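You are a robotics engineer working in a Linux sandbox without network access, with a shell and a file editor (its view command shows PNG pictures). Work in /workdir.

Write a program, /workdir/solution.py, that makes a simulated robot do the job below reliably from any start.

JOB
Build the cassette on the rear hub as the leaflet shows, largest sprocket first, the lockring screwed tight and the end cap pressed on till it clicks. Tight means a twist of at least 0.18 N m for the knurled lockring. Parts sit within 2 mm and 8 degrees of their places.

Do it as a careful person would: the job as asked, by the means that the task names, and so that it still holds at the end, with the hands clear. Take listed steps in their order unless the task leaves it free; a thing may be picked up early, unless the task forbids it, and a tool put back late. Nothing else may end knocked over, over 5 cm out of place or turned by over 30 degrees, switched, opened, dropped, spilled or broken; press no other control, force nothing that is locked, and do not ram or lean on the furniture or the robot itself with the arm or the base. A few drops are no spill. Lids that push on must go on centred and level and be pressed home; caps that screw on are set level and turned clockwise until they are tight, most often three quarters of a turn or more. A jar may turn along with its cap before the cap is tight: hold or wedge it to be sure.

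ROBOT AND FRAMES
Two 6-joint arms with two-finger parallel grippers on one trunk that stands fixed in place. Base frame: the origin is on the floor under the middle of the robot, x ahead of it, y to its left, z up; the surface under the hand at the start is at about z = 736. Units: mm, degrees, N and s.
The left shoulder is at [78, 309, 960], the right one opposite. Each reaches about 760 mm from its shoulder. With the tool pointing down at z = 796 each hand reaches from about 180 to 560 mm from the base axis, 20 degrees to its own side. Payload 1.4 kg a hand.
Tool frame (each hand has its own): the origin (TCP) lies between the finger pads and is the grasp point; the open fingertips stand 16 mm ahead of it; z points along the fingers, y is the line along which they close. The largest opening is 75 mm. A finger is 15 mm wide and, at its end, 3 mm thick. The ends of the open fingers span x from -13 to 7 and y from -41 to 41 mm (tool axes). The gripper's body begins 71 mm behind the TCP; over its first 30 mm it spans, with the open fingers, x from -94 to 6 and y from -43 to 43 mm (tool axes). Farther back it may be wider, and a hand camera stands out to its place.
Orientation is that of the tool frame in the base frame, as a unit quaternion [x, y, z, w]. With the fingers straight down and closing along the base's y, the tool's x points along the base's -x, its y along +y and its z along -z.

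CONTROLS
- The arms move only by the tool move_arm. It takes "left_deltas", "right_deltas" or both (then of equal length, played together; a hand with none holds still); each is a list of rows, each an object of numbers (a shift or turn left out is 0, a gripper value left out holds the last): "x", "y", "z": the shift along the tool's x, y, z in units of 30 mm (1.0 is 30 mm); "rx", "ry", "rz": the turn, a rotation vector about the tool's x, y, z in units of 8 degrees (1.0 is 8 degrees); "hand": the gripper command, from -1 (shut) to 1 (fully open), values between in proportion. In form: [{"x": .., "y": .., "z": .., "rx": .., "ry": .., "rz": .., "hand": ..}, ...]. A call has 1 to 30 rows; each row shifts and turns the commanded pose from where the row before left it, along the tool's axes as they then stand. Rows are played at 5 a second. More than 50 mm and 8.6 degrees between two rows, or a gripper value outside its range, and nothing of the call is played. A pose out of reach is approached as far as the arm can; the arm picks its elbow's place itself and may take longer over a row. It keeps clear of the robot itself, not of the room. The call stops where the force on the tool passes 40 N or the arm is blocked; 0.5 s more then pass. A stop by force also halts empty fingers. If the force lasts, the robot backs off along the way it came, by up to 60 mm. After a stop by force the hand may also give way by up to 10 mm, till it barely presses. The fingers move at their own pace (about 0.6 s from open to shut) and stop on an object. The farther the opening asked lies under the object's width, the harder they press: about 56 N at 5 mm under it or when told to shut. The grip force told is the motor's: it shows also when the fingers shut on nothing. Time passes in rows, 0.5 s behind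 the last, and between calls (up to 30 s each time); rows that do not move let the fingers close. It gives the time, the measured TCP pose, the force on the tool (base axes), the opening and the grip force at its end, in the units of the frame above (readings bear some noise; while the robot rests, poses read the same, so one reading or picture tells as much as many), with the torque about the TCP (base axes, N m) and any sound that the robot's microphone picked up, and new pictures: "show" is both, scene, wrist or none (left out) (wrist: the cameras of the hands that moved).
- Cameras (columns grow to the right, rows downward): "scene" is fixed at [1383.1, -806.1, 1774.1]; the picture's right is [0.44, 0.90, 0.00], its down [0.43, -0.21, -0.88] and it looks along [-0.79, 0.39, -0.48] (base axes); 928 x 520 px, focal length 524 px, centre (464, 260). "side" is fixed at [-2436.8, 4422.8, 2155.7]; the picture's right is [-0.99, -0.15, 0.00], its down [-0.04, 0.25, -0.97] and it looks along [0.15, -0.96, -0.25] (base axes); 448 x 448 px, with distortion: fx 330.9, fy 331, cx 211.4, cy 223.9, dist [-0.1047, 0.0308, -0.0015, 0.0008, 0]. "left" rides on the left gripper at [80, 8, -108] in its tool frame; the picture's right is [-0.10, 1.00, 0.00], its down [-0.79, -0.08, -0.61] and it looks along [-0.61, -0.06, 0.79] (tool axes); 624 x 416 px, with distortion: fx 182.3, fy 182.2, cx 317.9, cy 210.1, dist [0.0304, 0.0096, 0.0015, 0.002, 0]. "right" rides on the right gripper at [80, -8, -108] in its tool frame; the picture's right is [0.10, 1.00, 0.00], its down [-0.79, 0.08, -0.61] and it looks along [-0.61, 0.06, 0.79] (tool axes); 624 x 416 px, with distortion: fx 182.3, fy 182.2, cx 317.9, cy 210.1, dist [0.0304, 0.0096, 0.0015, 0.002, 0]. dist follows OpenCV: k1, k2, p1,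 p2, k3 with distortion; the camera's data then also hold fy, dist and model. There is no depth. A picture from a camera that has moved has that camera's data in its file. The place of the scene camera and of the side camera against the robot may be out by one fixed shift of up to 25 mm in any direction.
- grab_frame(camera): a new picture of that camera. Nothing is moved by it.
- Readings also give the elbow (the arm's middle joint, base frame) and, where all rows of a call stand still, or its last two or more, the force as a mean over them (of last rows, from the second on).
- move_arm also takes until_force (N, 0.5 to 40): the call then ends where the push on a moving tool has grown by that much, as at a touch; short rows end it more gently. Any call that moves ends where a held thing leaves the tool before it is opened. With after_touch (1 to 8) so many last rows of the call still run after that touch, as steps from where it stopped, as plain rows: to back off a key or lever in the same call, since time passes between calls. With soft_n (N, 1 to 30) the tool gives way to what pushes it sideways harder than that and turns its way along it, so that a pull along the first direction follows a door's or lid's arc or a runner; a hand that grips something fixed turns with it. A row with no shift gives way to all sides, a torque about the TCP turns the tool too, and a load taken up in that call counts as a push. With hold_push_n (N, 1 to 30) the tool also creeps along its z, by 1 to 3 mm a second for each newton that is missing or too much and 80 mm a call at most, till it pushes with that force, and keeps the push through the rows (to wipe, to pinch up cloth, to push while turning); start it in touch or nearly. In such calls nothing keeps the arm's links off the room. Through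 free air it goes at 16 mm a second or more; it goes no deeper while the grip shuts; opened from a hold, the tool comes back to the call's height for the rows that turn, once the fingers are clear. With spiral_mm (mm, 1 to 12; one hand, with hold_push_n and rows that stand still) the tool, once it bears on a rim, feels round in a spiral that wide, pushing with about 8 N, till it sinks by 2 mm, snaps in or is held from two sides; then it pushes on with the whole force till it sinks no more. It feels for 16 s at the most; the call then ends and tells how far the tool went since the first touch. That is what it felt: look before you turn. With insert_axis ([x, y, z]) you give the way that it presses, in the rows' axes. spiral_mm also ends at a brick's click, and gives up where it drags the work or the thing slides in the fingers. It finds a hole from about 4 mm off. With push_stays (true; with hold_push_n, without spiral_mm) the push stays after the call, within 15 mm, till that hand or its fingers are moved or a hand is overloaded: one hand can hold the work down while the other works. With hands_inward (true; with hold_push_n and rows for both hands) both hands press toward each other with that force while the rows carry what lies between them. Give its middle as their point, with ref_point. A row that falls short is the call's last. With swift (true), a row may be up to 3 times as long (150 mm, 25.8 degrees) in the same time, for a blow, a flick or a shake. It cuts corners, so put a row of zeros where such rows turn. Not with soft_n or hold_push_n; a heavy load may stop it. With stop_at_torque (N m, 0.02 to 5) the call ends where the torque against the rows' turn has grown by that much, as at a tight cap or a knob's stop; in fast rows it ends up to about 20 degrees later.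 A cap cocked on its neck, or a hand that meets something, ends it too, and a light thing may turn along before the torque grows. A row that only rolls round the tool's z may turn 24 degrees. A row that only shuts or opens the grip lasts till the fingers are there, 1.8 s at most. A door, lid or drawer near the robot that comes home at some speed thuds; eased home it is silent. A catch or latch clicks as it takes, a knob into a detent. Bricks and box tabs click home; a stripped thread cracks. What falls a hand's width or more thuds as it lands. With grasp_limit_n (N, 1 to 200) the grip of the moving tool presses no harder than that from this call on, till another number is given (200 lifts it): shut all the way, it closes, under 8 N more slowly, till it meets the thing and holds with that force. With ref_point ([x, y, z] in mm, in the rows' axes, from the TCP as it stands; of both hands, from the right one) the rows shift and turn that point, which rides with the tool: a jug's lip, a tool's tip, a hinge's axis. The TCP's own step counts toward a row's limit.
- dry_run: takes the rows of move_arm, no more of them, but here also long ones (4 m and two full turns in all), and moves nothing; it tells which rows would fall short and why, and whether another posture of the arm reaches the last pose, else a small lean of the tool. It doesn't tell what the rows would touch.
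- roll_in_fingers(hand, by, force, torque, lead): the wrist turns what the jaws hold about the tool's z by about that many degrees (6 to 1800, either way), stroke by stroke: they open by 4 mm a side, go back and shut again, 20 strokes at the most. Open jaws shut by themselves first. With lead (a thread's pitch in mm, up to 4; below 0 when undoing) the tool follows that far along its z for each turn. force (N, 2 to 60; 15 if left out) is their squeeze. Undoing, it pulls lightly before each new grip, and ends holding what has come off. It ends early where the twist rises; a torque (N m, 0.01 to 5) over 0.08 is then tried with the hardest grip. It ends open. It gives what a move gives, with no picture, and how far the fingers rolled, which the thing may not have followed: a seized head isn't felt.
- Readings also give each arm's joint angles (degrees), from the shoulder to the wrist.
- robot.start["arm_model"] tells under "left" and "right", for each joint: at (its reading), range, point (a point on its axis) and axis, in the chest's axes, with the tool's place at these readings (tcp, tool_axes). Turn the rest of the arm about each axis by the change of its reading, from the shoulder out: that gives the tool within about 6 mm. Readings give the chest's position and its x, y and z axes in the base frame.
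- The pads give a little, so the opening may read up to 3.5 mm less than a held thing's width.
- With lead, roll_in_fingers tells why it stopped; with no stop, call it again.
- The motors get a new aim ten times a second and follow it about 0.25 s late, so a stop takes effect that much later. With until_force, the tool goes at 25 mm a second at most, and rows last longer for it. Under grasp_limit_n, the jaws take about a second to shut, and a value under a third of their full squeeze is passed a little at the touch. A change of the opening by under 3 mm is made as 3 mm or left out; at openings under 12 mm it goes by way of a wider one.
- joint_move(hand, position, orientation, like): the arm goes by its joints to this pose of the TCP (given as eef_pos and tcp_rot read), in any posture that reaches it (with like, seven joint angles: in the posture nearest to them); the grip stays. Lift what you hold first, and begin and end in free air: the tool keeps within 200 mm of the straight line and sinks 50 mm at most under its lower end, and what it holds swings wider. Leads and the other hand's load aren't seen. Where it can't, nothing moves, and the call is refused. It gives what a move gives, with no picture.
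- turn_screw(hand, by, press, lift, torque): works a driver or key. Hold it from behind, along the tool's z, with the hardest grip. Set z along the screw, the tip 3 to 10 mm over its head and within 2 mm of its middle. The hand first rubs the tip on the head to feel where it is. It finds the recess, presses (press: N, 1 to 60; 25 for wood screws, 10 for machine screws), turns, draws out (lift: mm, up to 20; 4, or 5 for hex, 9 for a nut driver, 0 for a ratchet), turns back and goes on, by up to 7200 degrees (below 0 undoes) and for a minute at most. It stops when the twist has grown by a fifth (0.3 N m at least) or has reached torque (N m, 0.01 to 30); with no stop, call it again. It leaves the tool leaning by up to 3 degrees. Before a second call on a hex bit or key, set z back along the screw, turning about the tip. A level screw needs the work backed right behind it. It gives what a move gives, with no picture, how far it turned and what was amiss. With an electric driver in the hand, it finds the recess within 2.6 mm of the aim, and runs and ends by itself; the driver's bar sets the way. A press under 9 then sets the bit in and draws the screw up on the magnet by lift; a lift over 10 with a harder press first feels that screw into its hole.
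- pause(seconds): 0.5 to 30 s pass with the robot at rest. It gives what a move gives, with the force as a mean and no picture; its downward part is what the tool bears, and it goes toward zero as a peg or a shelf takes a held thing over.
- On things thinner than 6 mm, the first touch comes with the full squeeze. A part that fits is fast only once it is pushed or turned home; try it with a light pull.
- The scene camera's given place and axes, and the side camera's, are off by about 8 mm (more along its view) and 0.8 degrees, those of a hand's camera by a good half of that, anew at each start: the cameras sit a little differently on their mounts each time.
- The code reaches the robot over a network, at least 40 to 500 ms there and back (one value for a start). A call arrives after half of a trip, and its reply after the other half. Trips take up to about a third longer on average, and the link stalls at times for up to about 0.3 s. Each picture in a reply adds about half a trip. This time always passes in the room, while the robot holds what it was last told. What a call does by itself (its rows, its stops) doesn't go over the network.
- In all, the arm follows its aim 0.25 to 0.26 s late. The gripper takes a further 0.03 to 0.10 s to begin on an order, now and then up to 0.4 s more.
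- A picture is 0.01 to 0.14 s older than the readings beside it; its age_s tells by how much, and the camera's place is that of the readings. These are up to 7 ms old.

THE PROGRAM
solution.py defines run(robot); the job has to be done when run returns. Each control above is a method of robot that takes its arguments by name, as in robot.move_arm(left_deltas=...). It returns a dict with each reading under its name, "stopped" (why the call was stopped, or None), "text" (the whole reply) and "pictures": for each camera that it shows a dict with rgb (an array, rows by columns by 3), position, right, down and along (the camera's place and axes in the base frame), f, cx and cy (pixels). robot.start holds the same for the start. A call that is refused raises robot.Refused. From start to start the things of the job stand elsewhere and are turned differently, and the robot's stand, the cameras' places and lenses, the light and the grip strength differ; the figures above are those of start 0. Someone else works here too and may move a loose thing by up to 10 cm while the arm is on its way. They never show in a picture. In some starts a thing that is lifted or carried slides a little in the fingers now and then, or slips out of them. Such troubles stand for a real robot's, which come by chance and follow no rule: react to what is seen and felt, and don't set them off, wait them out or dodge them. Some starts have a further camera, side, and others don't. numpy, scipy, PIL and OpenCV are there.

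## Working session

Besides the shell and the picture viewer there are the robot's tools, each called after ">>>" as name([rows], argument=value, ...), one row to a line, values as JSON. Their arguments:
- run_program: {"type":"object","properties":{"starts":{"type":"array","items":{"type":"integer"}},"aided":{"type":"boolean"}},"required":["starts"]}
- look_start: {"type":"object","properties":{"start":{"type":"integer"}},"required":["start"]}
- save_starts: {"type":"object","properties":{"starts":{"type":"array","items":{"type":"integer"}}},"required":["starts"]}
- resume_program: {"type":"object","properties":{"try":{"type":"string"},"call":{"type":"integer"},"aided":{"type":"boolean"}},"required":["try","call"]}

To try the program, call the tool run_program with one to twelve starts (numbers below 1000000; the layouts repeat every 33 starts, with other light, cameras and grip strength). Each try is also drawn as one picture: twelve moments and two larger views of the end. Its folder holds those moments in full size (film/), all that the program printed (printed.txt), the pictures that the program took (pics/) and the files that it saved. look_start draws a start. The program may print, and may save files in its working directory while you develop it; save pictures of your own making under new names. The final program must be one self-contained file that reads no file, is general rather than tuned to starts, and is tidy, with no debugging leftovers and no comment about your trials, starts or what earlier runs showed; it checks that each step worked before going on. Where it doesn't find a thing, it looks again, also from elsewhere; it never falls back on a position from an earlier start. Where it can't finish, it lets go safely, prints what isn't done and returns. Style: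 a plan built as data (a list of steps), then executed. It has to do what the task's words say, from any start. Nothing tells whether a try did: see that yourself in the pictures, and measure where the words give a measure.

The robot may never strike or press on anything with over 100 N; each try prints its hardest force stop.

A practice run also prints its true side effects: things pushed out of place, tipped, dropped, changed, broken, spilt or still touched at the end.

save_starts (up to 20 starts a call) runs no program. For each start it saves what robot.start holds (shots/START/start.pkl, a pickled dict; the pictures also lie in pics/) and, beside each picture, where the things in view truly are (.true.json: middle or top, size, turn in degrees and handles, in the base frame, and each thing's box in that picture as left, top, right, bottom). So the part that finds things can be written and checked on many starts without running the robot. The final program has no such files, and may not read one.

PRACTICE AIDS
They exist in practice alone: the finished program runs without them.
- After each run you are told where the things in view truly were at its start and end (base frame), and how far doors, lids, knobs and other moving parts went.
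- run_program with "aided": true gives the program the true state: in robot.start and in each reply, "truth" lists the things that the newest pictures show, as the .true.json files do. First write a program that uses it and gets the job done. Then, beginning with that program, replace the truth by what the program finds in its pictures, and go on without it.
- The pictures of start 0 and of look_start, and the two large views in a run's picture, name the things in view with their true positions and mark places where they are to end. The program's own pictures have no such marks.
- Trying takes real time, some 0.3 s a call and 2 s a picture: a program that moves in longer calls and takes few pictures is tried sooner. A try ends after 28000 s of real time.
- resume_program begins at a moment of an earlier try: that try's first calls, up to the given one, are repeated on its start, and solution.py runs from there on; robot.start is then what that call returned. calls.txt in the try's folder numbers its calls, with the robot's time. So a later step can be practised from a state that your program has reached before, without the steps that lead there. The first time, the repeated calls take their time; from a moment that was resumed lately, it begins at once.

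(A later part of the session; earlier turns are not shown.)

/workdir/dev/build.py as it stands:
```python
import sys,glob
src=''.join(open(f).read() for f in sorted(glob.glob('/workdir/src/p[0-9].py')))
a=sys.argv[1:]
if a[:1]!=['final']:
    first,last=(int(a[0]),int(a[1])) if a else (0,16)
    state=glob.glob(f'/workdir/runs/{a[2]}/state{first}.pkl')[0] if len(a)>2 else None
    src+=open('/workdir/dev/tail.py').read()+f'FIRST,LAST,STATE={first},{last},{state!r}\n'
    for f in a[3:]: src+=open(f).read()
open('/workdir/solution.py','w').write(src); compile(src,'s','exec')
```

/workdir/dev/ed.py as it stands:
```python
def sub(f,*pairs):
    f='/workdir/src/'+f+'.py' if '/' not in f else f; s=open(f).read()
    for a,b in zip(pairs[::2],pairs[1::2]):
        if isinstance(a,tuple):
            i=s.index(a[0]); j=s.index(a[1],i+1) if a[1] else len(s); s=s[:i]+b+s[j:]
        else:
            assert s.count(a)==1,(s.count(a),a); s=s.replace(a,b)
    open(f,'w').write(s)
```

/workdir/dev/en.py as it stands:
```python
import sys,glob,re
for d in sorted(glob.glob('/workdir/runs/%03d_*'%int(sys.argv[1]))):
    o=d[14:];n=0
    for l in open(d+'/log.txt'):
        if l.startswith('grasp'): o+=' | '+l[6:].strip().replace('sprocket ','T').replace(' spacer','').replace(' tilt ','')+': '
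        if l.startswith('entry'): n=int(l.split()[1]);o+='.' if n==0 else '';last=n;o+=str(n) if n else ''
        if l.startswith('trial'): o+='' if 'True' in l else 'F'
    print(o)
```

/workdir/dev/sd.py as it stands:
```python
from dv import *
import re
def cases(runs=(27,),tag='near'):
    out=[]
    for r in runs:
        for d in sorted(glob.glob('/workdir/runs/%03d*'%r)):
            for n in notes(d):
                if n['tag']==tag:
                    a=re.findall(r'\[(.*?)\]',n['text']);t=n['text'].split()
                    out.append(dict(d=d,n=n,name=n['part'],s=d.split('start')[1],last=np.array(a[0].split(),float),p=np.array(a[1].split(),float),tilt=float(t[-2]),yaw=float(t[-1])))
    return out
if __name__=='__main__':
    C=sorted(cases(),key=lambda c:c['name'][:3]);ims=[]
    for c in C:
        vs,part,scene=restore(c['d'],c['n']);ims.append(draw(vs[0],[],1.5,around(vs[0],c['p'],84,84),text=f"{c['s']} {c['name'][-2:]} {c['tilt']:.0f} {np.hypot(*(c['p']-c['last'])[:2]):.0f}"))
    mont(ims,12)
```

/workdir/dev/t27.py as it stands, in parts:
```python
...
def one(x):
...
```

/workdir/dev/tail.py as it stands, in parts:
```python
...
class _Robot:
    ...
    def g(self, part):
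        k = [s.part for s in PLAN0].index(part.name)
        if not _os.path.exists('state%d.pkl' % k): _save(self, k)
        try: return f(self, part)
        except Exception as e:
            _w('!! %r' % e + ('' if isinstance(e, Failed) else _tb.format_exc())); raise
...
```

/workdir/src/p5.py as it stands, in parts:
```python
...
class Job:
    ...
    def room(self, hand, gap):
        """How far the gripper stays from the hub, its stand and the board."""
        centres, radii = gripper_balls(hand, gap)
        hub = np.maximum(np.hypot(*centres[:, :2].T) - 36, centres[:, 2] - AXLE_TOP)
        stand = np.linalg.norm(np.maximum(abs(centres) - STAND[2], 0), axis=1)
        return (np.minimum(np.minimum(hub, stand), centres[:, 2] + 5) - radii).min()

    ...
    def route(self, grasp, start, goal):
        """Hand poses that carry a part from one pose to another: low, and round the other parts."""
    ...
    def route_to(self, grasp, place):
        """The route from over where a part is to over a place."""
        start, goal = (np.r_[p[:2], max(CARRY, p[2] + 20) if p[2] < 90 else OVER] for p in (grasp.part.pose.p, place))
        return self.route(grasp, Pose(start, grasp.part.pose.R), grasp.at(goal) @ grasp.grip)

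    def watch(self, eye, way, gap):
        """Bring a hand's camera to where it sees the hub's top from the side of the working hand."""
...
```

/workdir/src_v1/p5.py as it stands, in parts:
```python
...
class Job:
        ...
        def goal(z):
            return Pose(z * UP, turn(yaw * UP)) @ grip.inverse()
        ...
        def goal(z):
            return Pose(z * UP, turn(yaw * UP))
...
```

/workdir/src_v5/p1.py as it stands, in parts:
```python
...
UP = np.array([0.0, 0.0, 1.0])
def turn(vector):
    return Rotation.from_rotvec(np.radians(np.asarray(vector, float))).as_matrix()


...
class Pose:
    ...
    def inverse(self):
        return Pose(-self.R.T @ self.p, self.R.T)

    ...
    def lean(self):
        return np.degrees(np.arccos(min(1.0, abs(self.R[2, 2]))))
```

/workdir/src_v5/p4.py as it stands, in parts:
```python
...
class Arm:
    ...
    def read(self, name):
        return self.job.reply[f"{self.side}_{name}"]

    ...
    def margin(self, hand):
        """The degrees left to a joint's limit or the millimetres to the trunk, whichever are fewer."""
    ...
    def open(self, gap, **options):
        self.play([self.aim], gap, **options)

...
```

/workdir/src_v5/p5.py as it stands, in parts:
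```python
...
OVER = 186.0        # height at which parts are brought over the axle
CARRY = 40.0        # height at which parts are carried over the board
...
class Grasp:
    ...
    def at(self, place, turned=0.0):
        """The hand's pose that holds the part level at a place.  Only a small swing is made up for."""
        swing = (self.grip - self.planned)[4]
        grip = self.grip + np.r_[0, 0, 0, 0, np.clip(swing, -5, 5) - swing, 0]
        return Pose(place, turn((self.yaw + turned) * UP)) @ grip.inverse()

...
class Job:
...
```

```bash
cd /workdir/dev; cat > t28.py <<'E'
exec(open('t27.py').read().split('from multiprocessing')[0])
X=[x for x in pickle.load(open('/tmp/poses.pkl','rb')) if x[2][2]>100]
_r=Job.route
def r(self,g,start,goal):
    if start.p[2]<goal.p[2]:
        for pose in (start,goal):
            h=pose@g.grip.inverse();print('  ',h.p.round(),h.lean.round(),round(self.room(h,g.width)),round(g.arm.margin(h)))
    return _r(self,g,start,goal)
Job.route=r
for x in X: print(one(x))
E
OMP_NUM_THREADS=1 python t28.py
```

```text
   [ -16. -198.   54.] 20.0 62 62
   [ -4.  -5. 200.] 21.0 40 17
20
   [-107. -117.   54.] 20.0 54 46
   [ -2.  -3. 200.] 19.0 40 7
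20
   [ 90. 110.  54.] 15.0 52 61
   [ -5.   3. 199.] 28.0 40 50
39 t 6 l13 l15 r0 0s
   [-110. -118.   53.] 45.0 48 50
   [ -3.  -4. 200.] 41.0 35 13
48 t 2 l12 r45 r10 0s
   [ 88. 112.  54.] 30.0 47 31
   [-13.   4. 193.] 78.0 25 53
('drawn', 'right', np.float64(-16.14055106158301), np.float64(20.00000000000001)) 89 thin spacer 6 [ -0.   1. 132.] l48 169 FAIL carry 7s
```

```bash
cd /workdir/dev; cat > /tmp/e1.py <<'E'
from ed import sub
sub('p5',
('    def route_to(self','    def watch('),
'''    def route_to(self, grasp, place):
        """The route from over where a part is to over a place."""
        pose = grasp.part.pose
        start, goal = (np.r_[p[:2], max(CARRY, p[2] + 20) if p[2] < 90 else OVER] for p in (pose.p, place))
        axes = pose.R if start[2] < OVER else turn(pose.yaw * UP)
        return self.route(grasp, Pose(start, axes), grasp.at(goal) @ grasp.grip)

''')
E
PYTHONPATH=. python /tmp/e1.py; OMP_NUM_THREADS=1 python t28.py | tail -3; python build.py 0 16
```

```text
   [ 88. 112.  54.] 30.0 47 31
   [ -4.   2. 200.] 30.0 41 -2
89 t 6 l48 l30 r3 0s
```

>>> run_program(starts=[300,301,302,303,305,306,307,308,311,312,313,314])

```text
start 300: the program ran to its end; ended at 806 s after 667 calls; force stops 0; side effects: none; picture: runs/033_start300/film.png
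truly, at the start (base frame, mm): thick spacer middle [453.0, -67.0, 774.0], turned -83.0 degrees; seventeen tooth sprocket middle [500.0, 426.0, 772.0], turned -52.0 degrees; thin spacer middle [350.0, 1.0, 773.0], turned -83.0 degrees; sixteen tooth sprocket middle [309.0, 404.0, 772.0], turned -75.0 degrees; thin spacer middle [359.0, -78.0, 773.0], turned -83.0 degrees; fifteen tooth sprocket middle [415.0, 326.0, 772.0], turned -98.0 degrees; thin spacer middle [368.0, -158.0, 773.0], turned -83.0 degrees; fourteen tooth sprocket middle [329.0, 225.0, 772.0], turned -121.0 degrees; thin spacer middle [462.0, -147.0, 773.0], turned -83.0 degrees; thirteen tooth sprocket middle [520.0, 247.0, 772.0], turned -144.0 degrees; twelve tooth sprocket middle [404.0, 415.0, 772.0], turned -167.0 degrees; thin spacer middle [548.0, -57.0, 773.0], turned -83.0 degrees; eleven tooth sprocket middle [319.0, 315.0, 772.0], turned 170.0 degrees; knurled lockring middle [444.0, 12.0, 774.0], turned 7.0 degrees; axle end cap middle [539.0, 23.0, 774.0], turned 7.0 degrees; freehub stand middle [441.0, 127.0, 841.0], turned -83.0 degrees
truly, at the end (base frame, mm): seventeen tooth sprocket middle [442.0, 127.0, 873.0], turned -84.0 degrees; sixteen tooth sprocket middle [441.0, 128.0, 878.0], turned -144.0 degrees; thin spacer middle [442.0, 127.0, 900.0], turned -72.0 degrees; fifteen tooth sprocket middle [442.0, 128.0, 883.0], turned -144.0 degrees; fourteen tooth sprocket middle [442.0, 127.0, 888.0], turned -144.0 degrees; thin spacer middle [442.0, 127.0, 895.0], turned -52.0 degrees; thirteen tooth sprocket middle [442.0, 127.0, 892.0], turned -145.0 degrees; twelve tooth sprocket middle [442.0, 128.0, 897.0], turned 155.0 degrees; thin spacer middle [441.0, 127.0,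 890.0], turned -62.0 degrees; eleven tooth sprocket middle [442.0, 127.0, 902.0], turned 155.0 degrees; knurled lockring middle [442.0, 127.0, 905.0], turned -10.0 degrees; axle end cap middle [442.0, 127.0, 920.0], turned 19.0 degrees; freehub stand middle [442.0, 127.0, 841.0], turned -84.0 degrees; cassette kit board middle [431.0, 126.0, 771.0], turned -83.0 degrees; folded blue t-shirt middle [667.0, -317.0, 799.0], turned -83.0 degrees; folded blue t-shirt middle [668.0, -316.0, 778.0], turned -82.0 degrees
The cassette is built, the lockring is tight and the end cap has clicked on.

start 301: the program ran to its end; ended at 902 s after 718 calls; force stops 0; side effects: none; picture: runs/033_start301/film.png
truly, at the start (base frame, mm): thick spacer middle [475.0, -271.0, 773.0], turned -96.0 degrees; seventeen tooth sprocket middle [627.0, 201.0, 772.0], turned -65.0 degrees; thin spacer middle [389.0, -182.0, 773.0], turned -96.0 degrees; sixteen tooth sprocket middle [436.0, 220.0, 772.0], turned -88.0 degrees; thin spacer middle [381.0, -261.0, 773.0], turned -96.0 degrees; fifteen tooth sprocket middle [522.0, 121.0, 772.0], turned -111.0 degrees; thin spacer middle [372.0, -341.0, 773.0], turned -96.0 degrees; fourteen tooth sprocket middle [417.0, 41.0, 772.0], turned -134.0 degrees; thin spacer middle [467.0, -351.0, 773.0], turned -96.0 degrees; thirteen tooth sprocket middle [608.0, 21.0, 772.0], turned -157.0 degrees; thin spacer middle [561.0, -361.0, 773.0], turned -96.0 degrees; twelve tooth sprocket middle [532.0, 210.0, 772.0], turned -180.0 degrees; thin spacer middle [570.0, -281.0, 773.0], turned -96.0 degrees; eleven tooth sprocket middle [427.0, 131.0, 772.0], turned 157.0 degrees; knurled lockring middle [484.0, -192.0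, 774.0], turned -6.0 degrees; axle end cap middle [578.0, -202.0, 774.0], turned -6.0 degrees
truly, at the end (base frame, mm): seventeen tooth sprocket middle [506.0, -78.0, 873.0], turned -96.0 degrees; sixteen tooth sprocket middle [506.0, -78.0, 878.0], turned -96.0 degrees; thin spacer middle [505.0, -79.0, 900.0], turned -74.0 degrees; fifteen tooth sprocket middle [506.0, -78.0, 882.0], turned -156.0 degrees; fourteen tooth sprocket middle [506.0, -78.0, 887.0], turned -155.0 degrees; thin spacer middle [506.0, -78.0, 895.0], turned -64.0 degrees; thirteen tooth sprocket middle [506.0, -78.0, 892.0], turned -156.0 degrees; thin spacer middle [506.0, -78.0, 885.0], turned -64.0 degrees; twelve tooth sprocket middle [506.0, -78.0, 897.0], turned 143.0 degrees; thin spacer middle [505.0, -78.0, 890.0], turned -74.0 degrees; eleven tooth sprocket middle [506.0, -78.0, 902.0], turned 142.0 degrees; knurled lockring middle [506.0, -78.0, 905.0], turned -23.0 degrees; axle end cap middle [506.0, -78.0, 920.0], turned 7.0 degrees; freehub stand middle [506.0, -78.0, 841.0], turned -96.0 degrees; cassette kit board middle [496.0, -77.0, 771.0], turned -96.0 degrees; cassette leaflet middle [788.0, -8.0, 880.0], turned -94.0 degrees
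The cassette is built, the lockring is tight and the end cap has clicked on.

start 302: the program ran to its end; ended at 896 s after 688 calls; force stops 0; side effects: none; picture: runs/033_start302/film.png
truly, at the start (base frame, mm): thick spacer middle [405.0, -112.0, 763.0], turned -86.0 degrees; seventeen tooth sprocket middle [474.0, 379.0, 761.0], turned -55.0 degrees; thin spacer middle [305.0, -38.0, 762.0], turned -86.0 degrees; sixteen tooth sprocket middle [283.0, 366.0, 761.0], turned -78.0 degrees; thin spacer middle [310.0, -118.0, 762.0], turned -86.0 degrees; fifteen tooth sprocket middle [385.0, 283.0, 761.0], turned -101.0 degrees; thin spacer middle [316.0, -198.0, 762.0], turned -86.0 degrees; fourteen tooth sprocket middle [295.0, 187.0, 761.0], turned -124.0 degrees; thin spacer middle [410.0, -191.0, 762.0], turned -86.0 degrees; thirteen tooth sprocket middle [486.0, 199.0, 761.0], turned -147.0 degrees; thin spacer middle [505.0, -185.0, 762.0], turned -86.0 degrees; twelve tooth sprocket middle [379.0, 373.0, 761.0], turned -170.0 degrees; thin spacer middle [500.0, -105.0, 762.0], turned -86.0 degrees; eleven tooth sprocket middle [289.0, 276.0, 761.0], turned 167.0 degrees; knurled lockring middle [400.0, -32.0, 763.0], turned 4.0 degrees; axle end cap middle [495.0, -25.0, 763.0], turned 4.0 degrees
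truly, at the end (base frame, mm): thick spacer middle [402.0, 83.0, 859.0], turned -62.0 degrees; seventeen tooth sprocket middle [402.0, 83.0, 862.0], turned -86.0 degrees; sixteen tooth sprocket middle [402.0, 84.0, 867.0], turned -146.0 degrees; thin spacer middle [402.0, 83.0, 889.0], turned -82.0 degrees; fifteen tooth sprocket middle [402.0, 84.0, 872.0], turned -146.0 degrees; fourteen tooth sprocket middle [402.0, 84.0, 877.0], turned -147.0 degrees; thin spacer middle [402.0, 83.0, 884.0], turned -52.0 degrees; thirteen tooth sprocket middle [402.0, 83.0, 881.0], turned -146.0 degrees; thin spacer middle [402.0, 83.0, 874.0], turned -52.0 degrees; twelve tooth sprocket middle [402.0, 83.0, 886.0], turned 153.0 degrees; thin spacer middle [402.0, 83.0, 879.0], turned -62.0 degrees; eleven tooth sprocket middle [402.0, 83.0, 891.0], turned 152.0 degrees; knurled lockring middle [402.0, 83.0, 894.0], turned -11.0 degrees; axle end cap middle [402.0, 83.0, 909.0], turned 18.0 degrees; freehub stand middle [402.0, 83.0, 830.0], turned -86.0 degrees; cassette kit board middle [392.0, 83.0, 760.0], turned -86.0 degrees
The cassette is built, the lockring is tight and the end cap has clicked on.

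start 303: the program ran to its end; ended at 799 s after 676 calls; force stops 0; side effects: none; picture: runs/033_start303/film.png
truly, at the start (base frame, mm): thick spacer middle [432.0, -46.0, 776.0], turned -84.0 degrees; seventeen tooth sprocket middle [484.0, 447.0, 775.0], turned -53.0 degrees; thin spacer middle [329.0, 24.0, 776.0], turned -84.0 degrees; sixteen tooth sprocket middle [293.0, 427.0, 775.0], turned -76.0 degrees; thin spacer middle [337.0, -56.0, 776.0], turned -84.0 degrees; fifteen tooth sprocket middle [397.0, 348.0, 775.0], turned -99.0 degrees; thin spacer middle [346.0, -135.0, 776.0], turned -84.0 degrees; fourteen tooth sprocket middle [311.0, 248.0, 775.0], turned -122.0 degrees; thin spacer middle [440.0, -125.0, 776.0], turned -84.0 degrees; thirteen tooth sprocket middle [502.0, 268.0, 775.0], turned -145.0 degrees; thin spacer middle [535.0, -116.0, 776.0], turned -84.0 degrees; twelve tooth sprocket middle [388.0, 437.0, 775.0], turned -168.0 degrees; thin spacer middle [526.0, -36.0, 776.0], turned -84.0 degrees; eleven tooth sprocket middle [302.0, 338.0, 775.0], turned 169.0 degrees; knurled lockring middle [424.0, 34.0, 776.0], turned 6.0 degrees; axle end cap middle [518.0, 43.0, 777.0], turned 6.0 degrees
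truly, at the end (base frame, mm): seventeen tooth sprocket middle [422.0, 149.0, 875.0], turned -84.0 degrees; sixteen tooth sprocket middle [422.0, 149.0, 880.0], turned -144.0 degrees; thin spacer middle [422.0, 149.0, 903.0], turned -70.0 degrees; fifteen tooth sprocket middle [422.0, 149.0, 885.0], turned -144.0 degrees; fourteen tooth sprocket middle [422.0, 149.0, 890.0], turned -144.0 degrees; thin spacer middle [422.0, 149.0, 898.0], turned -59.0 degrees; thirteen tooth sprocket middle [422.0, 149.0, 895.0], turned -145.0 degrees; twelve tooth sprocket middle [422.0, 149.0, 900.0], turned 155.0 degrees; thin spacer middle [422.0, 149.0, 893.0], turned -60.0 degrees; eleven tooth sprocket middle [422.0, 149.0, 905.0], turned 154.0 degrees; knurled lockring middle [422.0, 149.0, 907.0], turned -12.0 degrees; axle end cap middle [422.0, 149.0, 923.0], turned 20.0 degrees; freehub stand middle [422.0, 149.0, 843.0], turned -84.0 degrees; cassette kit board middle [412.0, 148.0, 774.0], turned -84.0 degrees; folded blue t-shirt middle [643.0, -298.0, 802.0], turned -84.0 degrees; folded blue t-shirt middle [644.0, -297.0, 781.0], turned -83.0 degrees
The cassette is built, the lockring is tight and the end cap has clicked on.

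start 305: the program ran to its end; ended at 738 s after 716 calls; force stops 0; side effects: none; picture: runs/033_start305/film.png
truly, at the start (base frame, mm): thick spacer middle [490.0, -177.0, 757.0], turned -92.0 degrees; seventeen tooth sprocket middle [611.0, 304.0, 756.0], turned -61.0 degrees; thin spacer middle [399.0, -93.0, 756.0], turned -92.0 degrees; sixteen tooth sprocket middle [419.0, 311.0, 756.0], turned -84.0 degrees; thin spacer middle [396.0, -173.0, 756.0], turned -92.0 degrees; fifteen tooth sprocket middle [512.0, 218.0, 756.0], turned -107.0 degrees; thin spacer middle [392.0, -253.0, 756.0], turned -92.0 degrees; fourteen tooth sprocket middle [412.0, 131.0, 756.0], turned -130.0 degrees; thin spacer middle [487.0, -257.0, 756.0], turned -92.0 degrees; thirteen tooth sprocket middle [604.0, 124.0, 756.0], turned -153.0 degrees; thin spacer middle [582.0, -260.0, 756.0], turned -92.0 degrees; twelve tooth sprocket middle [515.0, 308.0, 756.0], turned -176.0 degrees; thin spacer middle [585.0, -180.0, 756.0], turned -92.0 degrees; eleven tooth sprocket middle [416.0, 221.0, 756.0], turned 161.0 degrees; knurled lockring middle [494.0, -97.0, 757.0], turned -2.0 degrees; axle end cap middle [588.0, -101.0, 758.0], turned -2.0 degrees
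truly, at the end (base frame, mm): seventeen tooth sprocket middle [508.0, 17.0, 856.0], turned -92.0 degrees; sixteen tooth sprocket middle [508.0, 17.0, 861.0], turned -93.0 degrees; thin spacer middle [508.0, 17.0, 883.0], turned -76.0 degrees; fifteen tooth sprocket middle [508.0, 17.0, 866.0], turned -152.0 degrees; fourteen tooth sprocket middle [508.0, 17.0, 871.0], turned -152.0 degrees; thin spacer middle [508.0, 18.0, 878.0], turned -65.0 degrees; thirteen tooth sprocket middle [508.0, 18.0, 875.0], turned -152.0 degrees; twelve tooth sprocket middle [508.0, 17.0, 880.0], turned 147.0 degrees; eleven tooth sprocket middle [508.0, 18.0, 885.0], turned 146.0 degrees; knurled lockring middle [508.0, 18.0, 888.0], turned -10.0 degrees; axle end cap middle [508.0, 18.0, 903.0], turned 15.0 degrees; freehub stand middle [508.0, 18.0, 824.0], turned -92.0 degrees; cassette kit board middle [498.0, 18.0, 755.0], turned -92.0 degrees; folded blue t-shirt middle [664.0, -456.0, 783.0], turned -92.0 degrees; folded blue t-shirt middle [665.0, -456.0, 762.0], turned -91.0 degrees; blue t-shirt middle [709.0, 508.0, 762.0], its own corners (two of the hem, then the upper outer ends) [[631.0, 504.0, 732.0], [704.0, 512.0, 732.0], [756.0, 405.0, 732.0], [658.0, 586.0, 732.0]], the middle of its top edge [793.0, 481.0, 736.0], 20% lying open
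The cassette is built, the lockring is tight and the end cap has clicked on.

start 306: the program ran to its end; ended at 842 s after 757 calls; force stops 0; side effects: none; picture: runs/033_start306/film.png
truly, at the start (base frame, mm): thick spacer middle [491.0, -102.0, 774.0], turned -84.0 degrees; seventeen tooth sprocket middle [544.0, 390.0, 773.0], turned -53.0 degrees; thin spacer middle [388.0, -32.0, 774.0], turned -84.0 degrees; sixteen tooth sprocket middle [353.0, 371.0, 773.0], turned -76.0 degrees; thin spacer middle [396.0, -112.0, 774.0], turned -84.0 degrees; fifteen tooth sprocket middle [457.0, 291.0, 773.0], turned -99.0 degrees; thin spacer middle [404.0, -191.0, 774.0], turned -84.0 degrees; fourteen tooth sprocket middle [371.0, 192.0, 773.0], turned -122.0 degrees; thin spacer middle [499.0, -182.0, 774.0], turned -84.0 degrees; thirteen tooth sprocket middle [562.0, 211.0, 773.0], turned -145.0 degrees; thin spacer middle [593.0, -172.0, 774.0], turned -84.0 degrees; twelve tooth sprocket middle [448.0, 381.0, 773.0], turned -168.0 degrees; thin spacer middle [585.0, -93.0, 774.0], turned -84.0 degrees; eleven tooth sprocket middle [362.0, 282.0, 773.0], turned 169.0 degrees; knurled lockring middle [483.0, -23.0, 775.0], turned 6.0 degrees; axle end cap middle [577.0, -13.0, 775.0], turned 6.0 degrees
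truly, at the end (base frame, mm): thick spacer middle [483.0, 92.0, 870.0], turned -69.0 degrees; seventeen tooth sprocket middle [483.0, 92.0, 873.0], turned -86.0 degrees; thin spacer middle [483.0, 92.0, 876.0], turned -79.0 degrees; sixteen tooth sprocket middle [483.0, 92.0, 878.0], turned -147.0 degrees; thin spacer middle [483.0, 92.0, 901.0], turned -70.0 degrees; fifteen tooth sprocket middle [483.0, 92.0, 883.0], turned -146.0 degrees; thin spacer middle [483.0, 92.0, 881.0], turned -59.0 degrees; fourteen tooth sprocket middle [483.0, 92.0, 888.0], turned -146.0 degrees; thin spacer middle [483.0, 92.0, 896.0], turned -59.0 degrees; thirteen tooth sprocket middle [483.0, 92.0, 893.0], turned -146.0 degrees; thin spacer middle [483.0, 92.0, 886.0], turned -59.0 degrees; twelve tooth sprocket middle [483.0, 92.0, 898.0], turned 153.0 degrees; thin spacer middle [483.0, 92.0, 891.0], turned -69.0 degrees; eleven tooth sprocket middle [483.0, 92.0, 903.0], turned 152.0 degrees; knurled lockring middle [483.0, 92.0, 906.0], turned -18.0 degrees; axle end cap middle [483.0, 92.0, 921.0], turned 23.0 degrees
The cassette is built, the lockring is tight and the end cap has clicked on.

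start 307: the program ran to its end; ended at 1192 s after 876 calls; force stops 0; side effects: none; picture: runs/033_start307/film.png
truly, at the start (base frame, mm): thick spacer middle [470.0, -121.0, 760.0], turned -93.0 degrees; seventeen tooth sprocket middle [597.0, 358.0, 758.0], turned -62.0 degrees; thin spacer middle [379.0, -37.0, 759.0], turned -93.0 degrees; sixteen tooth sprocket middle [405.0, 368.0, 758.0], turned -85.0 degrees; thin spacer middle [375.0, -116.0, 759.0], turned -93.0 degrees; fifteen tooth sprocket middle [496.0, 273.0, 758.0], turned -108.0 degrees; thin spacer middle [371.0, -196.0, 759.0], turned -93.0 degrees; fourteen tooth sprocket middle [396.0, 188.0, 758.0], turned -131.0 degrees; thin spacer middle [466.0, -201.0, 759.0], turned -93.0 degrees; thirteen tooth sprocket middle [587.0, 178.0, 758.0], turned -154.0 degrees; thin spacer middle [560.0, -206.0, 759.0], turned -93.0 degrees; twelve tooth sprocket middle [501.0, 363.0, 758.0], turned -177.0 degrees; thin spacer middle [565.0, -126.0, 759.0], turned -93.0 degrees; eleven tooth sprocket middle [400.0, 278.0, 758.0], turned 160.0 degrees; knurled lockring middle [474.0, -42.0, 760.0], turned -3.0 degrees; axle end cap middle [569.0, -46.0, 760.0], turned -3.0 degrees
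truly, at the end (base frame, mm): seventeen tooth sprocket middle [487.0, 75.0, 859.0], turned -96.0 degrees; sixteen tooth sprocket middle [487.0, 75.0, 864.0], turned -97.0 degrees; thin spacer middle [487.0, 75.0, 886.0], turned -85.0 degrees; fifteen tooth sprocket middle [487.0, 75.0, 869.0], turned -156.0 degrees; fourteen tooth sprocket middle [487.0, 75.0, 874.0], turned -157.0 degrees; thin spacer middle [487.0, 74.0, 881.0], turned -74.0 degrees; thirteen tooth sprocket middle [487.0, 75.0, 879.0], turned -157.0 degrees; twelve tooth sprocket middle [487.0, 75.0, 883.0], turned 143.0 degrees; eleven tooth sprocket middle [487.0, 75.0, 888.0], turned 141.0 degrees; knurled lockring middle [487.0, 75.0, 891.0], turned -23.0 degrees; axle end cap middle [487.0, 75.0, 906.0], turned 10.0 degrees; freehub stand middle [487.0, 75.0, 827.0], turned -97.0 degrees; cassette kit board middle [480.0, 73.0, 757.0], turned -93.0 degrees; folded blue t-shirt middle [639.0, -403.0, 785.0], turned -93.0 degrees; folded blue t-shirt middle [641.0, -402.0, 764.0], turned -92.0 degrees; blue t-shirt middle [698.0, 561.0, 765.0], its own corners (two of the hem, then the upper outer ends) [[620.0, 558.0, 735.0], [693.0, 564.0, 735.0], [743.0, 457.0, 734.0], [648.0, 639.0, 734.0]], the middle of its top edge [781.0, 532.0, 739.0], 20% lying open
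sprocket 14, attempt 1: stopped in row 12 (left hand): the held thing left the tool; the commanded pose is now the measured one
sprocket 12, attempt 1: stopped in row 16 (left hand): the held thing left the tool; the commanded pose is now the measured one
The cassette is built, the lockring is tight and the end cap has clicked on.

start 308: the program ran to its end; ended at 769 s after 692 calls; force stops 0; side effects: none; picture: runs/033_start308/film.png
truly, at the start (base frame, mm): thick spacer middle [455.0, -140.0, 762.0], turned -93.0 degrees; seventeen tooth sprocket middle [579.0, 340.0, 760.0], turned -62.0 degrees; thin spacer middle [364.0, -56.0, 761.0], turned -93.0 degrees; sixteen tooth sprocket middle [387.0, 348.0, 760.0], turned -85.0 degrees; thin spacer middle [360.0, -136.0, 761.0], turned -93.0 degrees; fifteen tooth sprocket middle [479.0, 254.0, 760.0], turned -108.0 degrees; thin spacer middle [357.0, -216.0, 761.0], turned -93.0 degrees; fourteen tooth sprocket middle [379.0, 168.0, 760.0], turned -131.0 degrees; thin spacer middle [452.0, -220.0, 761.0], turned -93.0 degrees; thirteen tooth sprocket middle [571.0, 160.0, 760.0], turned -154.0 degrees; thin spacer middle [546.0, -224.0, 761.0], turned -93.0 degrees; twelve tooth sprocket middle [483.0, 344.0, 760.0], turned -177.0 degrees; thin spacer middle [550.0, -145.0, 761.0], turned -93.0 degrees; eleven tooth sprocket middle [383.0, 258.0, 760.0], turned 160.0 degrees; knurled lockring middle [459.0, -60.0, 762.0], turned -3.0 degrees; axle end cap middle [554.0, -65.0, 762.0], turned -3.0 degrees
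truly, at the end (base frame, mm): seventeen tooth sprocket middle [473.0, 55.0, 861.0], turned -94.0 degrees; sixteen tooth sprocket middle [473.0, 55.0, 866.0], turned -154.0 degrees; thin spacer middle [473.0, 55.0, 888.0], turned -82.0 degrees; fifteen tooth sprocket middle [473.0, 55.0, 871.0], turned -154.0 degrees; fourteen tooth sprocket middle [473.0, 55.0, 876.0], turned -154.0 degrees; thin spacer middle [473.0, 55.0, 883.0], turned -61.0 degrees; thirteen tooth sprocket middle [473.0, 55.0, 881.0], turned -154.0 degrees; twelve tooth sprocket middle [473.0, 55.0, 886.0], turned 146.0 degrees; thin spacer middle [473.0, 55.0, 878.0], turned -70.0 degrees; eleven tooth sprocket middle [473.0, 55.0, 890.0], turned 144.0 degrees; knurled lockring middle [473.0, 55.0, 893.0], turned -19.0 degrees; axle end cap middle [473.0, 55.0, 908.0], turned 9.0 degrees; freehub stand middle [473.0, 55.0, 829.0], turned -94.0 degrees; cassette kit board middle [464.0, 54.0, 759.0], turned -93.0 degrees; folded blue t-shirt middle [627.0, -421.0, 787.0], turned -92.0 degrees; folded blue t-shirt middle [628.0, -420.0, 766.0], turned -91.0 degrees
The cassette is built, the lockring is tight and the end cap has clicked on.

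start 311: the program ran to its end; ended at 923 s after 754 calls; force stops 0; side effects: none; picture: runs/033_start311/film.png
truly, at the start (base frame, mm): thick spacer middle [452.0, -121.0, 773.0], turned -96.0 degrees; seventeen tooth sprocket middle [600.0, 352.0, 772.0], turned -65.0 degrees; thin spacer middle [365.0, -33.0, 773.0], turned -96.0 degrees; sixteen tooth sprocket middle [409.0, 370.0, 772.0], turned -88.0 degrees; thin spacer middle [358.0, -112.0, 773.0], turned -96.0 degrees; fifteen tooth sprocket middle [496.0, 271.0, 772.0], turned -111.0 degrees; thin spacer middle [350.0, -192.0, 773.0], turned -96.0 degrees; fourteen tooth sprocket middle [392.0, 191.0, 772.0], turned -134.0 degrees; thin spacer middle [445.0, -201.0, 773.0], turned -96.0 degrees; thirteen tooth sprocket middle [583.0, 172.0, 772.0], turned -157.0 degrees; thin spacer middle [539.0, -210.0, 773.0], turned -96.0 degrees; twelve tooth sprocket middle [505.0, 361.0, 772.0], turned -180.0 degrees; thin spacer middle [547.0, -130.0, 773.0], turned -96.0 degrees; eleven tooth sprocket middle [401.0, 280.0, 772.0], turned 157.0 degrees; knurled lockring middle [460.0, -42.0, 774.0], turned -6.0 degrees; axle end cap middle [555.0, -51.0, 774.0], turned -6.0 degrees
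truly, at the end (base frame, mm): seventeen tooth sprocket middle [481.0, 72.0, 872.0], turned -96.0 degrees; sixteen tooth sprocket middle [481.0, 72.0, 877.0], turned -156.0 degrees; thin spacer middle [481.0, 72.0, 900.0], turned -88.0 degrees; fifteen tooth sprocket middle [481.0, 72.0, 882.0], turned -156.0 degrees; fourteen tooth sprocket middle [481.0, 72.0, 887.0], turned -156.0 degrees; thin spacer middle [481.0, 72.0, 895.0], turned -68.0 degrees; thirteen tooth sprocket middle [481.0, 72.0, 892.0], turned -156.0 degrees; twelve tooth sprocket middle [481.0, 72.0, 897.0], turned 144.0 degrees; eleven tooth sprocket middle [481.0, 72.0, 902.0], turned 143.0 degrees; knurled lockring middle [481.0, 72.0, 905.0], turned -25.0 degrees; axle end cap middle [481.0, 72.0, 920.0], turned 13.0 degrees; freehub stand middle [481.0, 72.0, 840.0], turned -96.0 degrees; cassette kit board middle [471.0, 73.0, 771.0], turned -96.0 degrees; folded blue t-shirt middle [609.0, -410.0, 799.0], turned -95.0 degrees; folded blue t-shirt middle [611.0, -410.0, 778.0], turned -94.0 degrees; folded blue t-shirt middle [614.0, -417.0, 757.0], turned -97.0 degrees
The cassette is built, the lockring is tight and the end cap has clicked on.

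start 312: the program ran to its end; ended at 981 s after 918 calls; force stops 0; side effects: none; picture: runs/033_start312/film.png
truly, at the start (base frame, mm): thick spacer middle [506.0, -68.0, 772.0], turned -84.0 degrees; seventeen tooth sprocket middle [557.0, 425.0, 771.0], turned -53.0 degrees; thin spacer middle [403.0, 1.0, 772.0], turned -84.0 degrees; sixteen tooth sprocket middle [366.0, 405.0, 771.0], turned -76.0 degrees; thin spacer middle [411.0, -78.0, 772.0], turned -84.0 degrees; fifteen tooth sprocket middle [471.0, 325.0, 771.0], turned -99.0 degrees; thin spacer middle [420.0, -158.0, 772.0], turned -84.0 degrees; fourteen tooth sprocket middle [385.0, 226.0, 771.0], turned -122.0 degrees; thin spacer middle [514.0, -148.0, 772.0], turned -84.0 degrees; thirteen tooth sprocket middle [576.0, 246.0, 771.0], turned -145.0 degrees; twelve tooth sprocket middle [462.0, 415.0, 771.0], turned -168.0 degrees; thin spacer middle [600.0, -59.0, 772.0], turned -84.0 degrees; eleven tooth sprocket middle [376.0, 315.0, 771.0], turned 169.0 degrees; knurled lockring middle [498.0, 11.0, 773.0], turned 6.0 degrees; axle end cap middle [592.0, 21.0, 773.0], turned 6.0 degrees; freehub stand middle [496.0, 127.0, 839.0], turned -84.0 degrees
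truly, at the end (base frame, mm): seventeen tooth sprocket middle [496.0, 127.0, 871.0], turned -84.0 degrees; sixteen tooth sprocket middle [496.0, 127.0, 876.0], turned -144.0 degrees; thin spacer middle [496.0, 127.0, 899.0], turned -76.0 degrees; fifteen tooth sprocket middle [496.0, 126.0, 881.0], turned -144.0 degrees; fourteen tooth sprocket middle [496.0, 127.0, 886.0], turned -144.0 degrees; thin spacer middle [496.0, 127.0, 894.0], turned -55.0 degrees; thirteen tooth sprocket middle [496.0, 127.0, 891.0], turned -144.0 degrees; twelve tooth sprocket middle [496.0, 127.0, 896.0], turned 155.0 degrees; thin spacer middle [496.0, 126.0, 889.0], turned -65.0 degrees; eleven tooth sprocket middle [496.0, 127.0, 901.0], turned 154.0 degrees; knurled lockring middle [496.0, 127.0, 904.0], turned -12.0 degrees; axle end cap middle [496.0, 127.0, 919.0], turned 14.0 degrees; freehub stand middle [496.0, 127.0, 839.0], turned -84.0 degrees; cassette kit board middle [486.0, 126.0, 770.0], turned -84.0 degrees; folded blue t-shirt middle [717.0, -320.0, 798.0], turned -84.0 degrees; folded blue t-shirt middle [718.0, -320.0, 777.0], turned -83.0 degrees
thin spacer 1, attempt 1: the thin spacer 1 does not go on
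The cassette is built, the lockring is tight and the end cap has clicked on.

start 313: the program ran to its end; ended at 724 s after 730 calls; force stops 0; side effects: none; picture: runs/033_start313/film.png
truly, at the start (base frame, mm): thick spacer middle [489.0, -151.0, 756.0], turned -83.0 degrees; seventeen tooth sprocket middle [532.0, 343.0, 755.0], turned -52.0 degrees; thin spacer middle [385.0, -83.0, 756.0], turned -83.0 degrees; sixteen tooth sprocket middle [341.0, 320.0, 755.0], turned -75.0 degrees; thin spacer middle [395.0, -162.0, 756.0], turned -83.0 degrees; fifteen tooth sprocket middle [448.0, 242.0, 755.0], turned -98.0 degrees; thin spacer middle [404.0, -242.0, 756.0], turned -83.0 degrees; fourteen tooth sprocket middle [363.0, 141.0, 755.0], turned -121.0 degrees; thin spacer middle [498.0, -230.0, 756.0], turned -83.0 degrees; thirteen tooth sprocket middle [554.0, 164.0, 755.0], turned -144.0 degrees; thin spacer middle [593.0, -219.0, 756.0], turned -83.0 degrees; twelve tooth sprocket middle [437.0, 331.0, 755.0], turned -167.0 degrees; thin spacer middle [583.0, -140.0, 756.0], turned -83.0 degrees; eleven tooth sprocket middle [352.0, 230.0, 755.0], turned 170.0 degrees; knurled lockring middle [479.0, -71.0, 757.0], turned 7.0 degrees; axle end cap middle [574.0, -60.0, 757.0], turned 7.0 degrees
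truly, at the end (base frame, mm): seventeen tooth sprocket middle [476.0, 44.0, 855.0], turned -84.0 degrees; sixteen tooth sprocket middle [475.0, 44.0, 860.0], turned -83.0 degrees; thin spacer middle [476.0, 44.0, 883.0], turned -71.0 degrees; fifteen tooth sprocket middle [475.0, 44.0, 865.0], turned -143.0 degrees; fourteen tooth sprocket middle [475.0, 44.0, 870.0], turned -144.0 degrees; thin spacer middle [476.0, 44.0, 878.0], turned -51.0 degrees; thirteen tooth sprocket middle [475.0, 44.0, 875.0], turned -143.0 degrees; twelve tooth sprocket middle [476.0, 44.0, 880.0], turned 157.0 degrees; eleven tooth sprocket middle [475.0, 44.0, 885.0], turned 155.0 degrees; knurled lockring middle [475.0, 44.0, 888.0], turned -11.0 degrees; axle end cap middle [475.0, 44.0, 903.0], turned 19.0 degrees; freehub stand middle [475.0, 44.0, 823.0], turned -83.0 degrees; cassette kit board middle [466.0, 43.0, 754.0], turned -83.0 degrees; folded blue t-shirt middle [704.0, -399.0, 782.0], turned -83.0 degrees; folded blue t-shirt middle [705.0, -399.0, 761.0], turned -82.0 degrees; folded blue t-shirt middle [710.0, -406.0, 740.0], turned -85.0 degrees
The cassette is built, the lockring is tight and the end cap has clicked on.

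start 314: the program ran to its end; ended at 742 s after 746 calls; force stops 0; side effects: none; picture: runs/033_start314/film.png
truly, at the start (base frame, mm): thick spacer middle [476.0, -143.0, 774.0], turned -92.0 degrees; seventeen tooth sprocket middle [591.0, 339.0, 772.0], turned -61.0 degrees; thin spacer middle [383.0, -60.0, 773.0], turned -92.0 degrees; sixteen tooth sprocket middle [399.0, 344.0, 772.0], turned -84.0 degrees; thin spacer middle [381.0, -140.0, 773.0], turned -92.0 degrees; fifteen tooth sprocket middle [493.0, 252.0, 772.0], turned -107.0 degrees; thin spacer middle [379.0, -220.0, 773.0], turned -92.0 degrees; fourteen tooth sprocket middle [395.0, 164.0, 772.0], turned -130.0 degrees; thin spacer middle [474.0, -223.0, 773.0], turned -92.0 degrees; thirteen tooth sprocket middle [586.0, 159.0, 772.0], turned -153.0 degrees; thin spacer middle [569.0, -225.0, 773.0], turned -92.0 degrees; twelve tooth sprocket middle [495.0, 342.0, 772.0], turned -176.0 degrees; thin spacer middle [571.0, -145.0, 773.0], turned -92.0 degrees; eleven tooth sprocket middle [397.0, 254.0, 772.0], turned 161.0 degrees; knurled lockring middle [478.0, -63.0, 774.0], turned -2.0 degrees; axle end cap middle [573.0, -65.0, 774.0], turned -2.0 degrees
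truly, at the end (base frame, mm): seventeen tooth sprocket middle [491.0, 52.0, 873.0], turned -92.0 degrees; sixteen tooth sprocket middle [491.0, 52.0, 878.0], turned -92.0 degrees; thin spacer middle [492.0, 52.0, 900.0], turned -83.0 degrees; fifteen tooth sprocket middle [491.0, 52.0, 883.0], turned -152.0 degrees; fourteen tooth sprocket middle [491.0, 52.0, 888.0], turned -153.0 degrees; thin spacer middle [492.0, 52.0, 895.0], turned -61.0 degrees; thirteen tooth sprocket middle [491.0, 52.0, 893.0], turned -153.0 degrees; twelve tooth sprocket middle [491.0, 52.0, 897.0], turned 147.0 degrees; thin spacer middle [491.0, 52.0, 890.0], turned -72.0 degrees; eleven tooth sprocket middle [491.0, 52.0, 902.0], turned 146.0 degrees; knurled lockring middle [491.0, 52.0, 905.0], turned -22.0 degrees; axle end cap middle [491.0, 52.0, 920.0], turned 7.0 degrees; freehub stand middle [491.0, 52.0, 841.0], turned -92.0 degrees; cassette kit board middle [482.0, 52.0, 771.0], turned -92.0 degrees; folded blue t-shirt middle [653.0, -420.0, 799.0], turned -91.0 degrees; folded blue t-shirt middle [654.0, -420.0, 778.0], turned -90.0 degrees
The cassette is built, the lockring is tight and the end cap has clicked on.
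```

View /workdir/runs/033_start307/film.png

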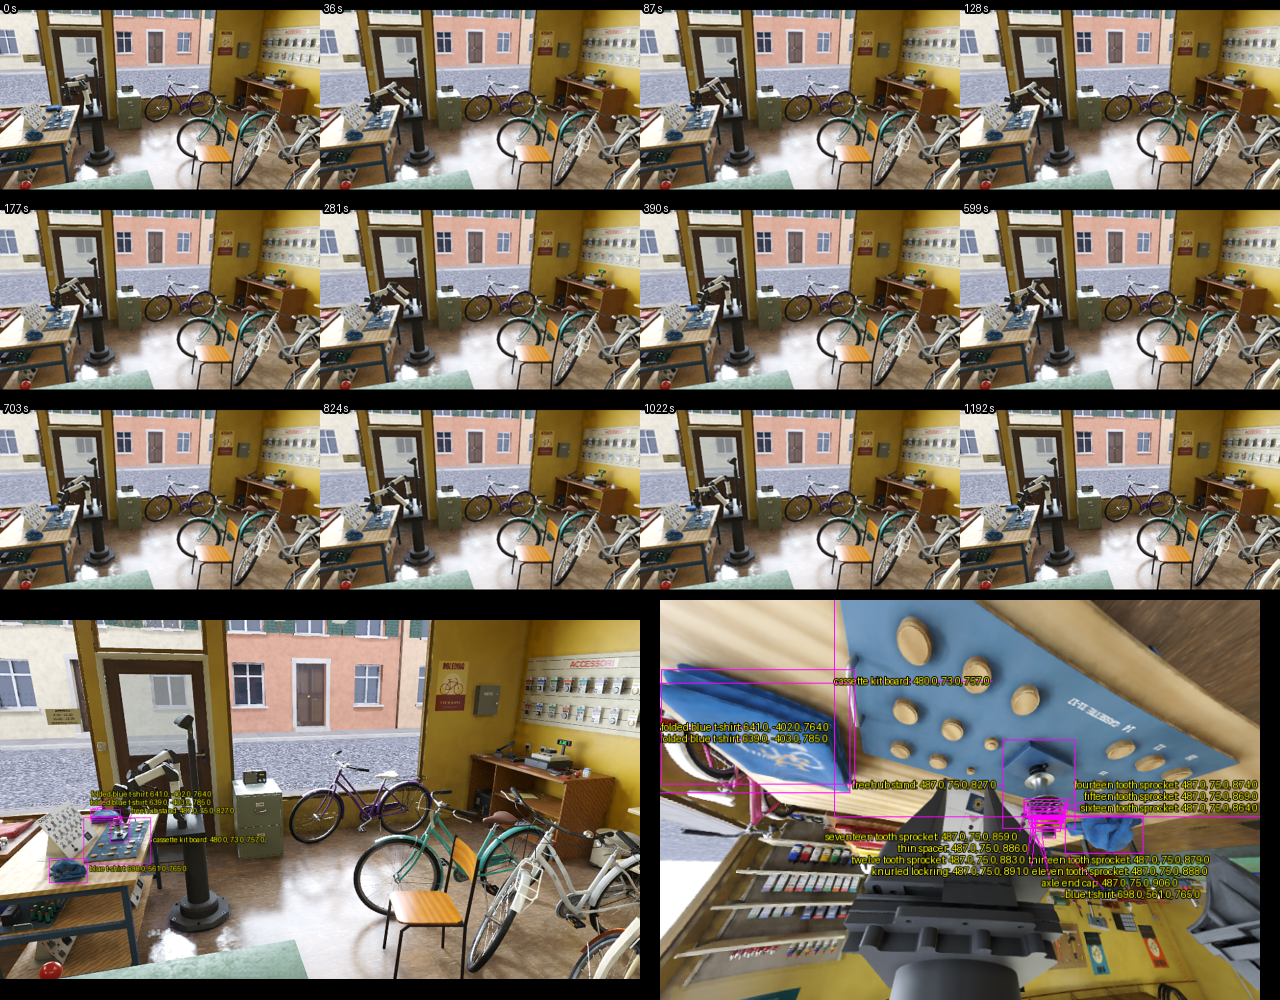

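```bash
cd /workdir/dev; cat st.py; python st.py 33 | cut -c1-220 | head -40; python en.py 33 | cut -c1-220 | head -30
```

```text
import sys,re,glob,numpy as np
for d in sorted(sum((glob.glob('/workdir/runs/%03d_*'%int(a)) for a in sys.argv[1:]),[])):
    L=open(d+'/log.txt').read().split('\n');steps=[];big=[];t=0
    for l in L:
        m=re.match(r'   c\d+ t(\d+)',l)
        if m: t=int(m[1])
        if l.startswith('==') and 'step 99' not in l: steps.append([t,0,0,0])
        if l.startswith('held'):
            steps[-1][1]+=1;s=np.array(re.search(r'slip \[(.*?)\]',l)[1].split(),float)
            if np.linalg.norm(s[:3])>2 or np.linalg.norm(s[3:])>2.5: big.append(l[5:130])
        if ' 13r ' in l and 'torque' not in l and prev.startswith('held'): steps[-1][2]+=1
        if l.startswith('closed'): steps[-1][3]+=1
        prev=l
    def mn(tag,k):
        v=[float(re.search(r'#\d+\)? (\d\.\d\d)',l)[1]) for l in L if l.startswith(tag)];return min(v) if v else None
    se=[float(re.search(r'\[(.*?)\]',l)[1].split()[2]) for l in L if l.startswith('seated s') or l.startswith('seated t')] or [0]
    print(d[14:],'t',t,'n',len(steps),'min',mn('look',3),mn('onpost',0),mn('seated',0),mn('hub',0),'dz',min(se),max(se),' '.join('%d'%s[1]+'w'*s[2]+'c'*(s[3]-1) for s in steps),'regrips',sum(l.startswith('regrip') for l in L))
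    for l in big[:3]: print('     ',l)
    for l in [l for l in L if l.startswith(('!! ','twists','snap','note:')) or (l.startswith('   c') and not re.search(r'g[0-9.]*/\d+ *$',l) and 'torque grew' not in l)][:6]: print('    >',re.sub(r' M\[.*?\]','',l.strip())[:150])
033_start300 | thick right35: . | T17 left15: . | thin 1 right35: . | T16 left15: . | thin 2 right35: . | T15 left15: . | thin 3 right35: . | T14 left15: . | thin 4 right35: . | T13 left15: . | thin 5 right35: .1 | T12 l
033_start301 | thick right20: . | T17 left40: . | thin 1 right20: . | T16 left40: .1 | thin 2 right20: . | T15 left40: .1 | thin 3 right20: .1 | T14 left40: . | thin 4 right20: . | T13 left40: . | thin 5 right20: . | T12
033_start302 | thick right20: . | T17 left15: .12 | thin 1 right20: . | T16 left5: . | thin 2 right20: . | T15 left15: . | thin 3 right20: . | T14 left5: . | thin 4 right20: . | T13 left15: .1 | thin 5 right20: . | T12 l
033_start303 | thick right35: . | T17 left15: . | thin 1 right35: . | T16 left15: .1 | thin 2 right35: . | T15 left15: . | thin 3 right35: . | T14 left15: . | thin 4 right35: . | T13 left15: . | thin 5 right35: . | T12 l
033_start305 | thick right30: . | T17 left20: . | thin 1 right30: . | T16 left25: . | thin 2 right30: . | T15 left25: . | thin 3 right30: .12 | T14 left25: . | thin 4 right30: . | T13 left25: .1 | thin 5 right30: . | T12
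033_start306 | thick right35: . | T17 left15: . | thin 1 right35: . | T16 left15: .12 | thin 2 right35: . | T15 left15: . | thin 3 right35: . | T14 left15: . | thin 4 right35: . | T13 left15: .12 | thin 5 right35: . | T1
033_start307 | thick right35: . | T17 left20: . | thin 1 right35: . | T16 left20: . | thin 2 right35: . | T15 left20: . | thin 3 right35: .12 | T14 left20:  | T14 left20:  | T14 left20: . | thin 4 right35: . | T13 left20
033_start308 | thick right30: . | T17 left15: . | thin 1 right30: . | T16 left15: . | thin 2 right30: . | T15 left15: . | thin 3 right30: . | T14 left15: . | thin 4 right30: . | T13 left15: . | thin 5 right30: . | T12 le
033_start311 | thick right30: . | T17 left20: . | thin 1 right30: .12 | T16 left20: . | thin 2 right30: . | T15 left20: . | thin 3 right30: . | T14 left20: . | thin 4 right30: . | T13 left20: . | thin 5 right30: . | T12 
033_start312 | thick right45: . | T17 left15: . | thin 1 right45: .12.12.12.12.12 | thin 1 right15:  | thin 1 right45: . | T16 left15: .12 | thin 2 right45: . | T15 left15: . | thin 3 right45: . | T14 left15: . | thin 4 
033_start313 | thick right25: . | T17 left20: . | thin 1 right25: . | T16 left20: . | thin 2 right25: . | T15 left20: . | thin 3 right25: . | T14 left20: . | thin 4 right25: . | T13 left20: . | thin 5 right25: . | T12 le
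033_start314 | thick right35: . | T17 left25: . | thin 1 right35: . | T16 left20: . | thin 2 right35: . | T15 left20: . | thin 3 right35: .12 | T14 left25: . | thin 4 right35: .12 | T13 left20: . | thin 5 right35: . | T1Traceback (most recent call last):
  File "/workdir/dev/st.py", line 17, in <module>
    print(d[14:],'t',t,'n',len(steps),'min',mn('look',3),mn('onpost',0),mn('seated',0),mn('hub',0),'dz',min(se),max(se),' '.join('%d'%s[1]+'w'*s[2]+'c'*(s[3]-1) for s in steps),'regrips',sum(l.startswith('regrip') for l in L))
                                                                                       ~~^^^^^^^^^
  File "/workdir/dev/st.py", line 15, in mn
    v=[float(re.search(r'#\d+\)? (\d\.\d\d)',l)[1]) for l in L if l.startswith(tag)];return min(v) if v else None
             ~~~~~~~~~~~~~~~~~~~~~~~~~~~~~~~~~~^^^
TypeError: 'NoneType' object is not subscriptable
```

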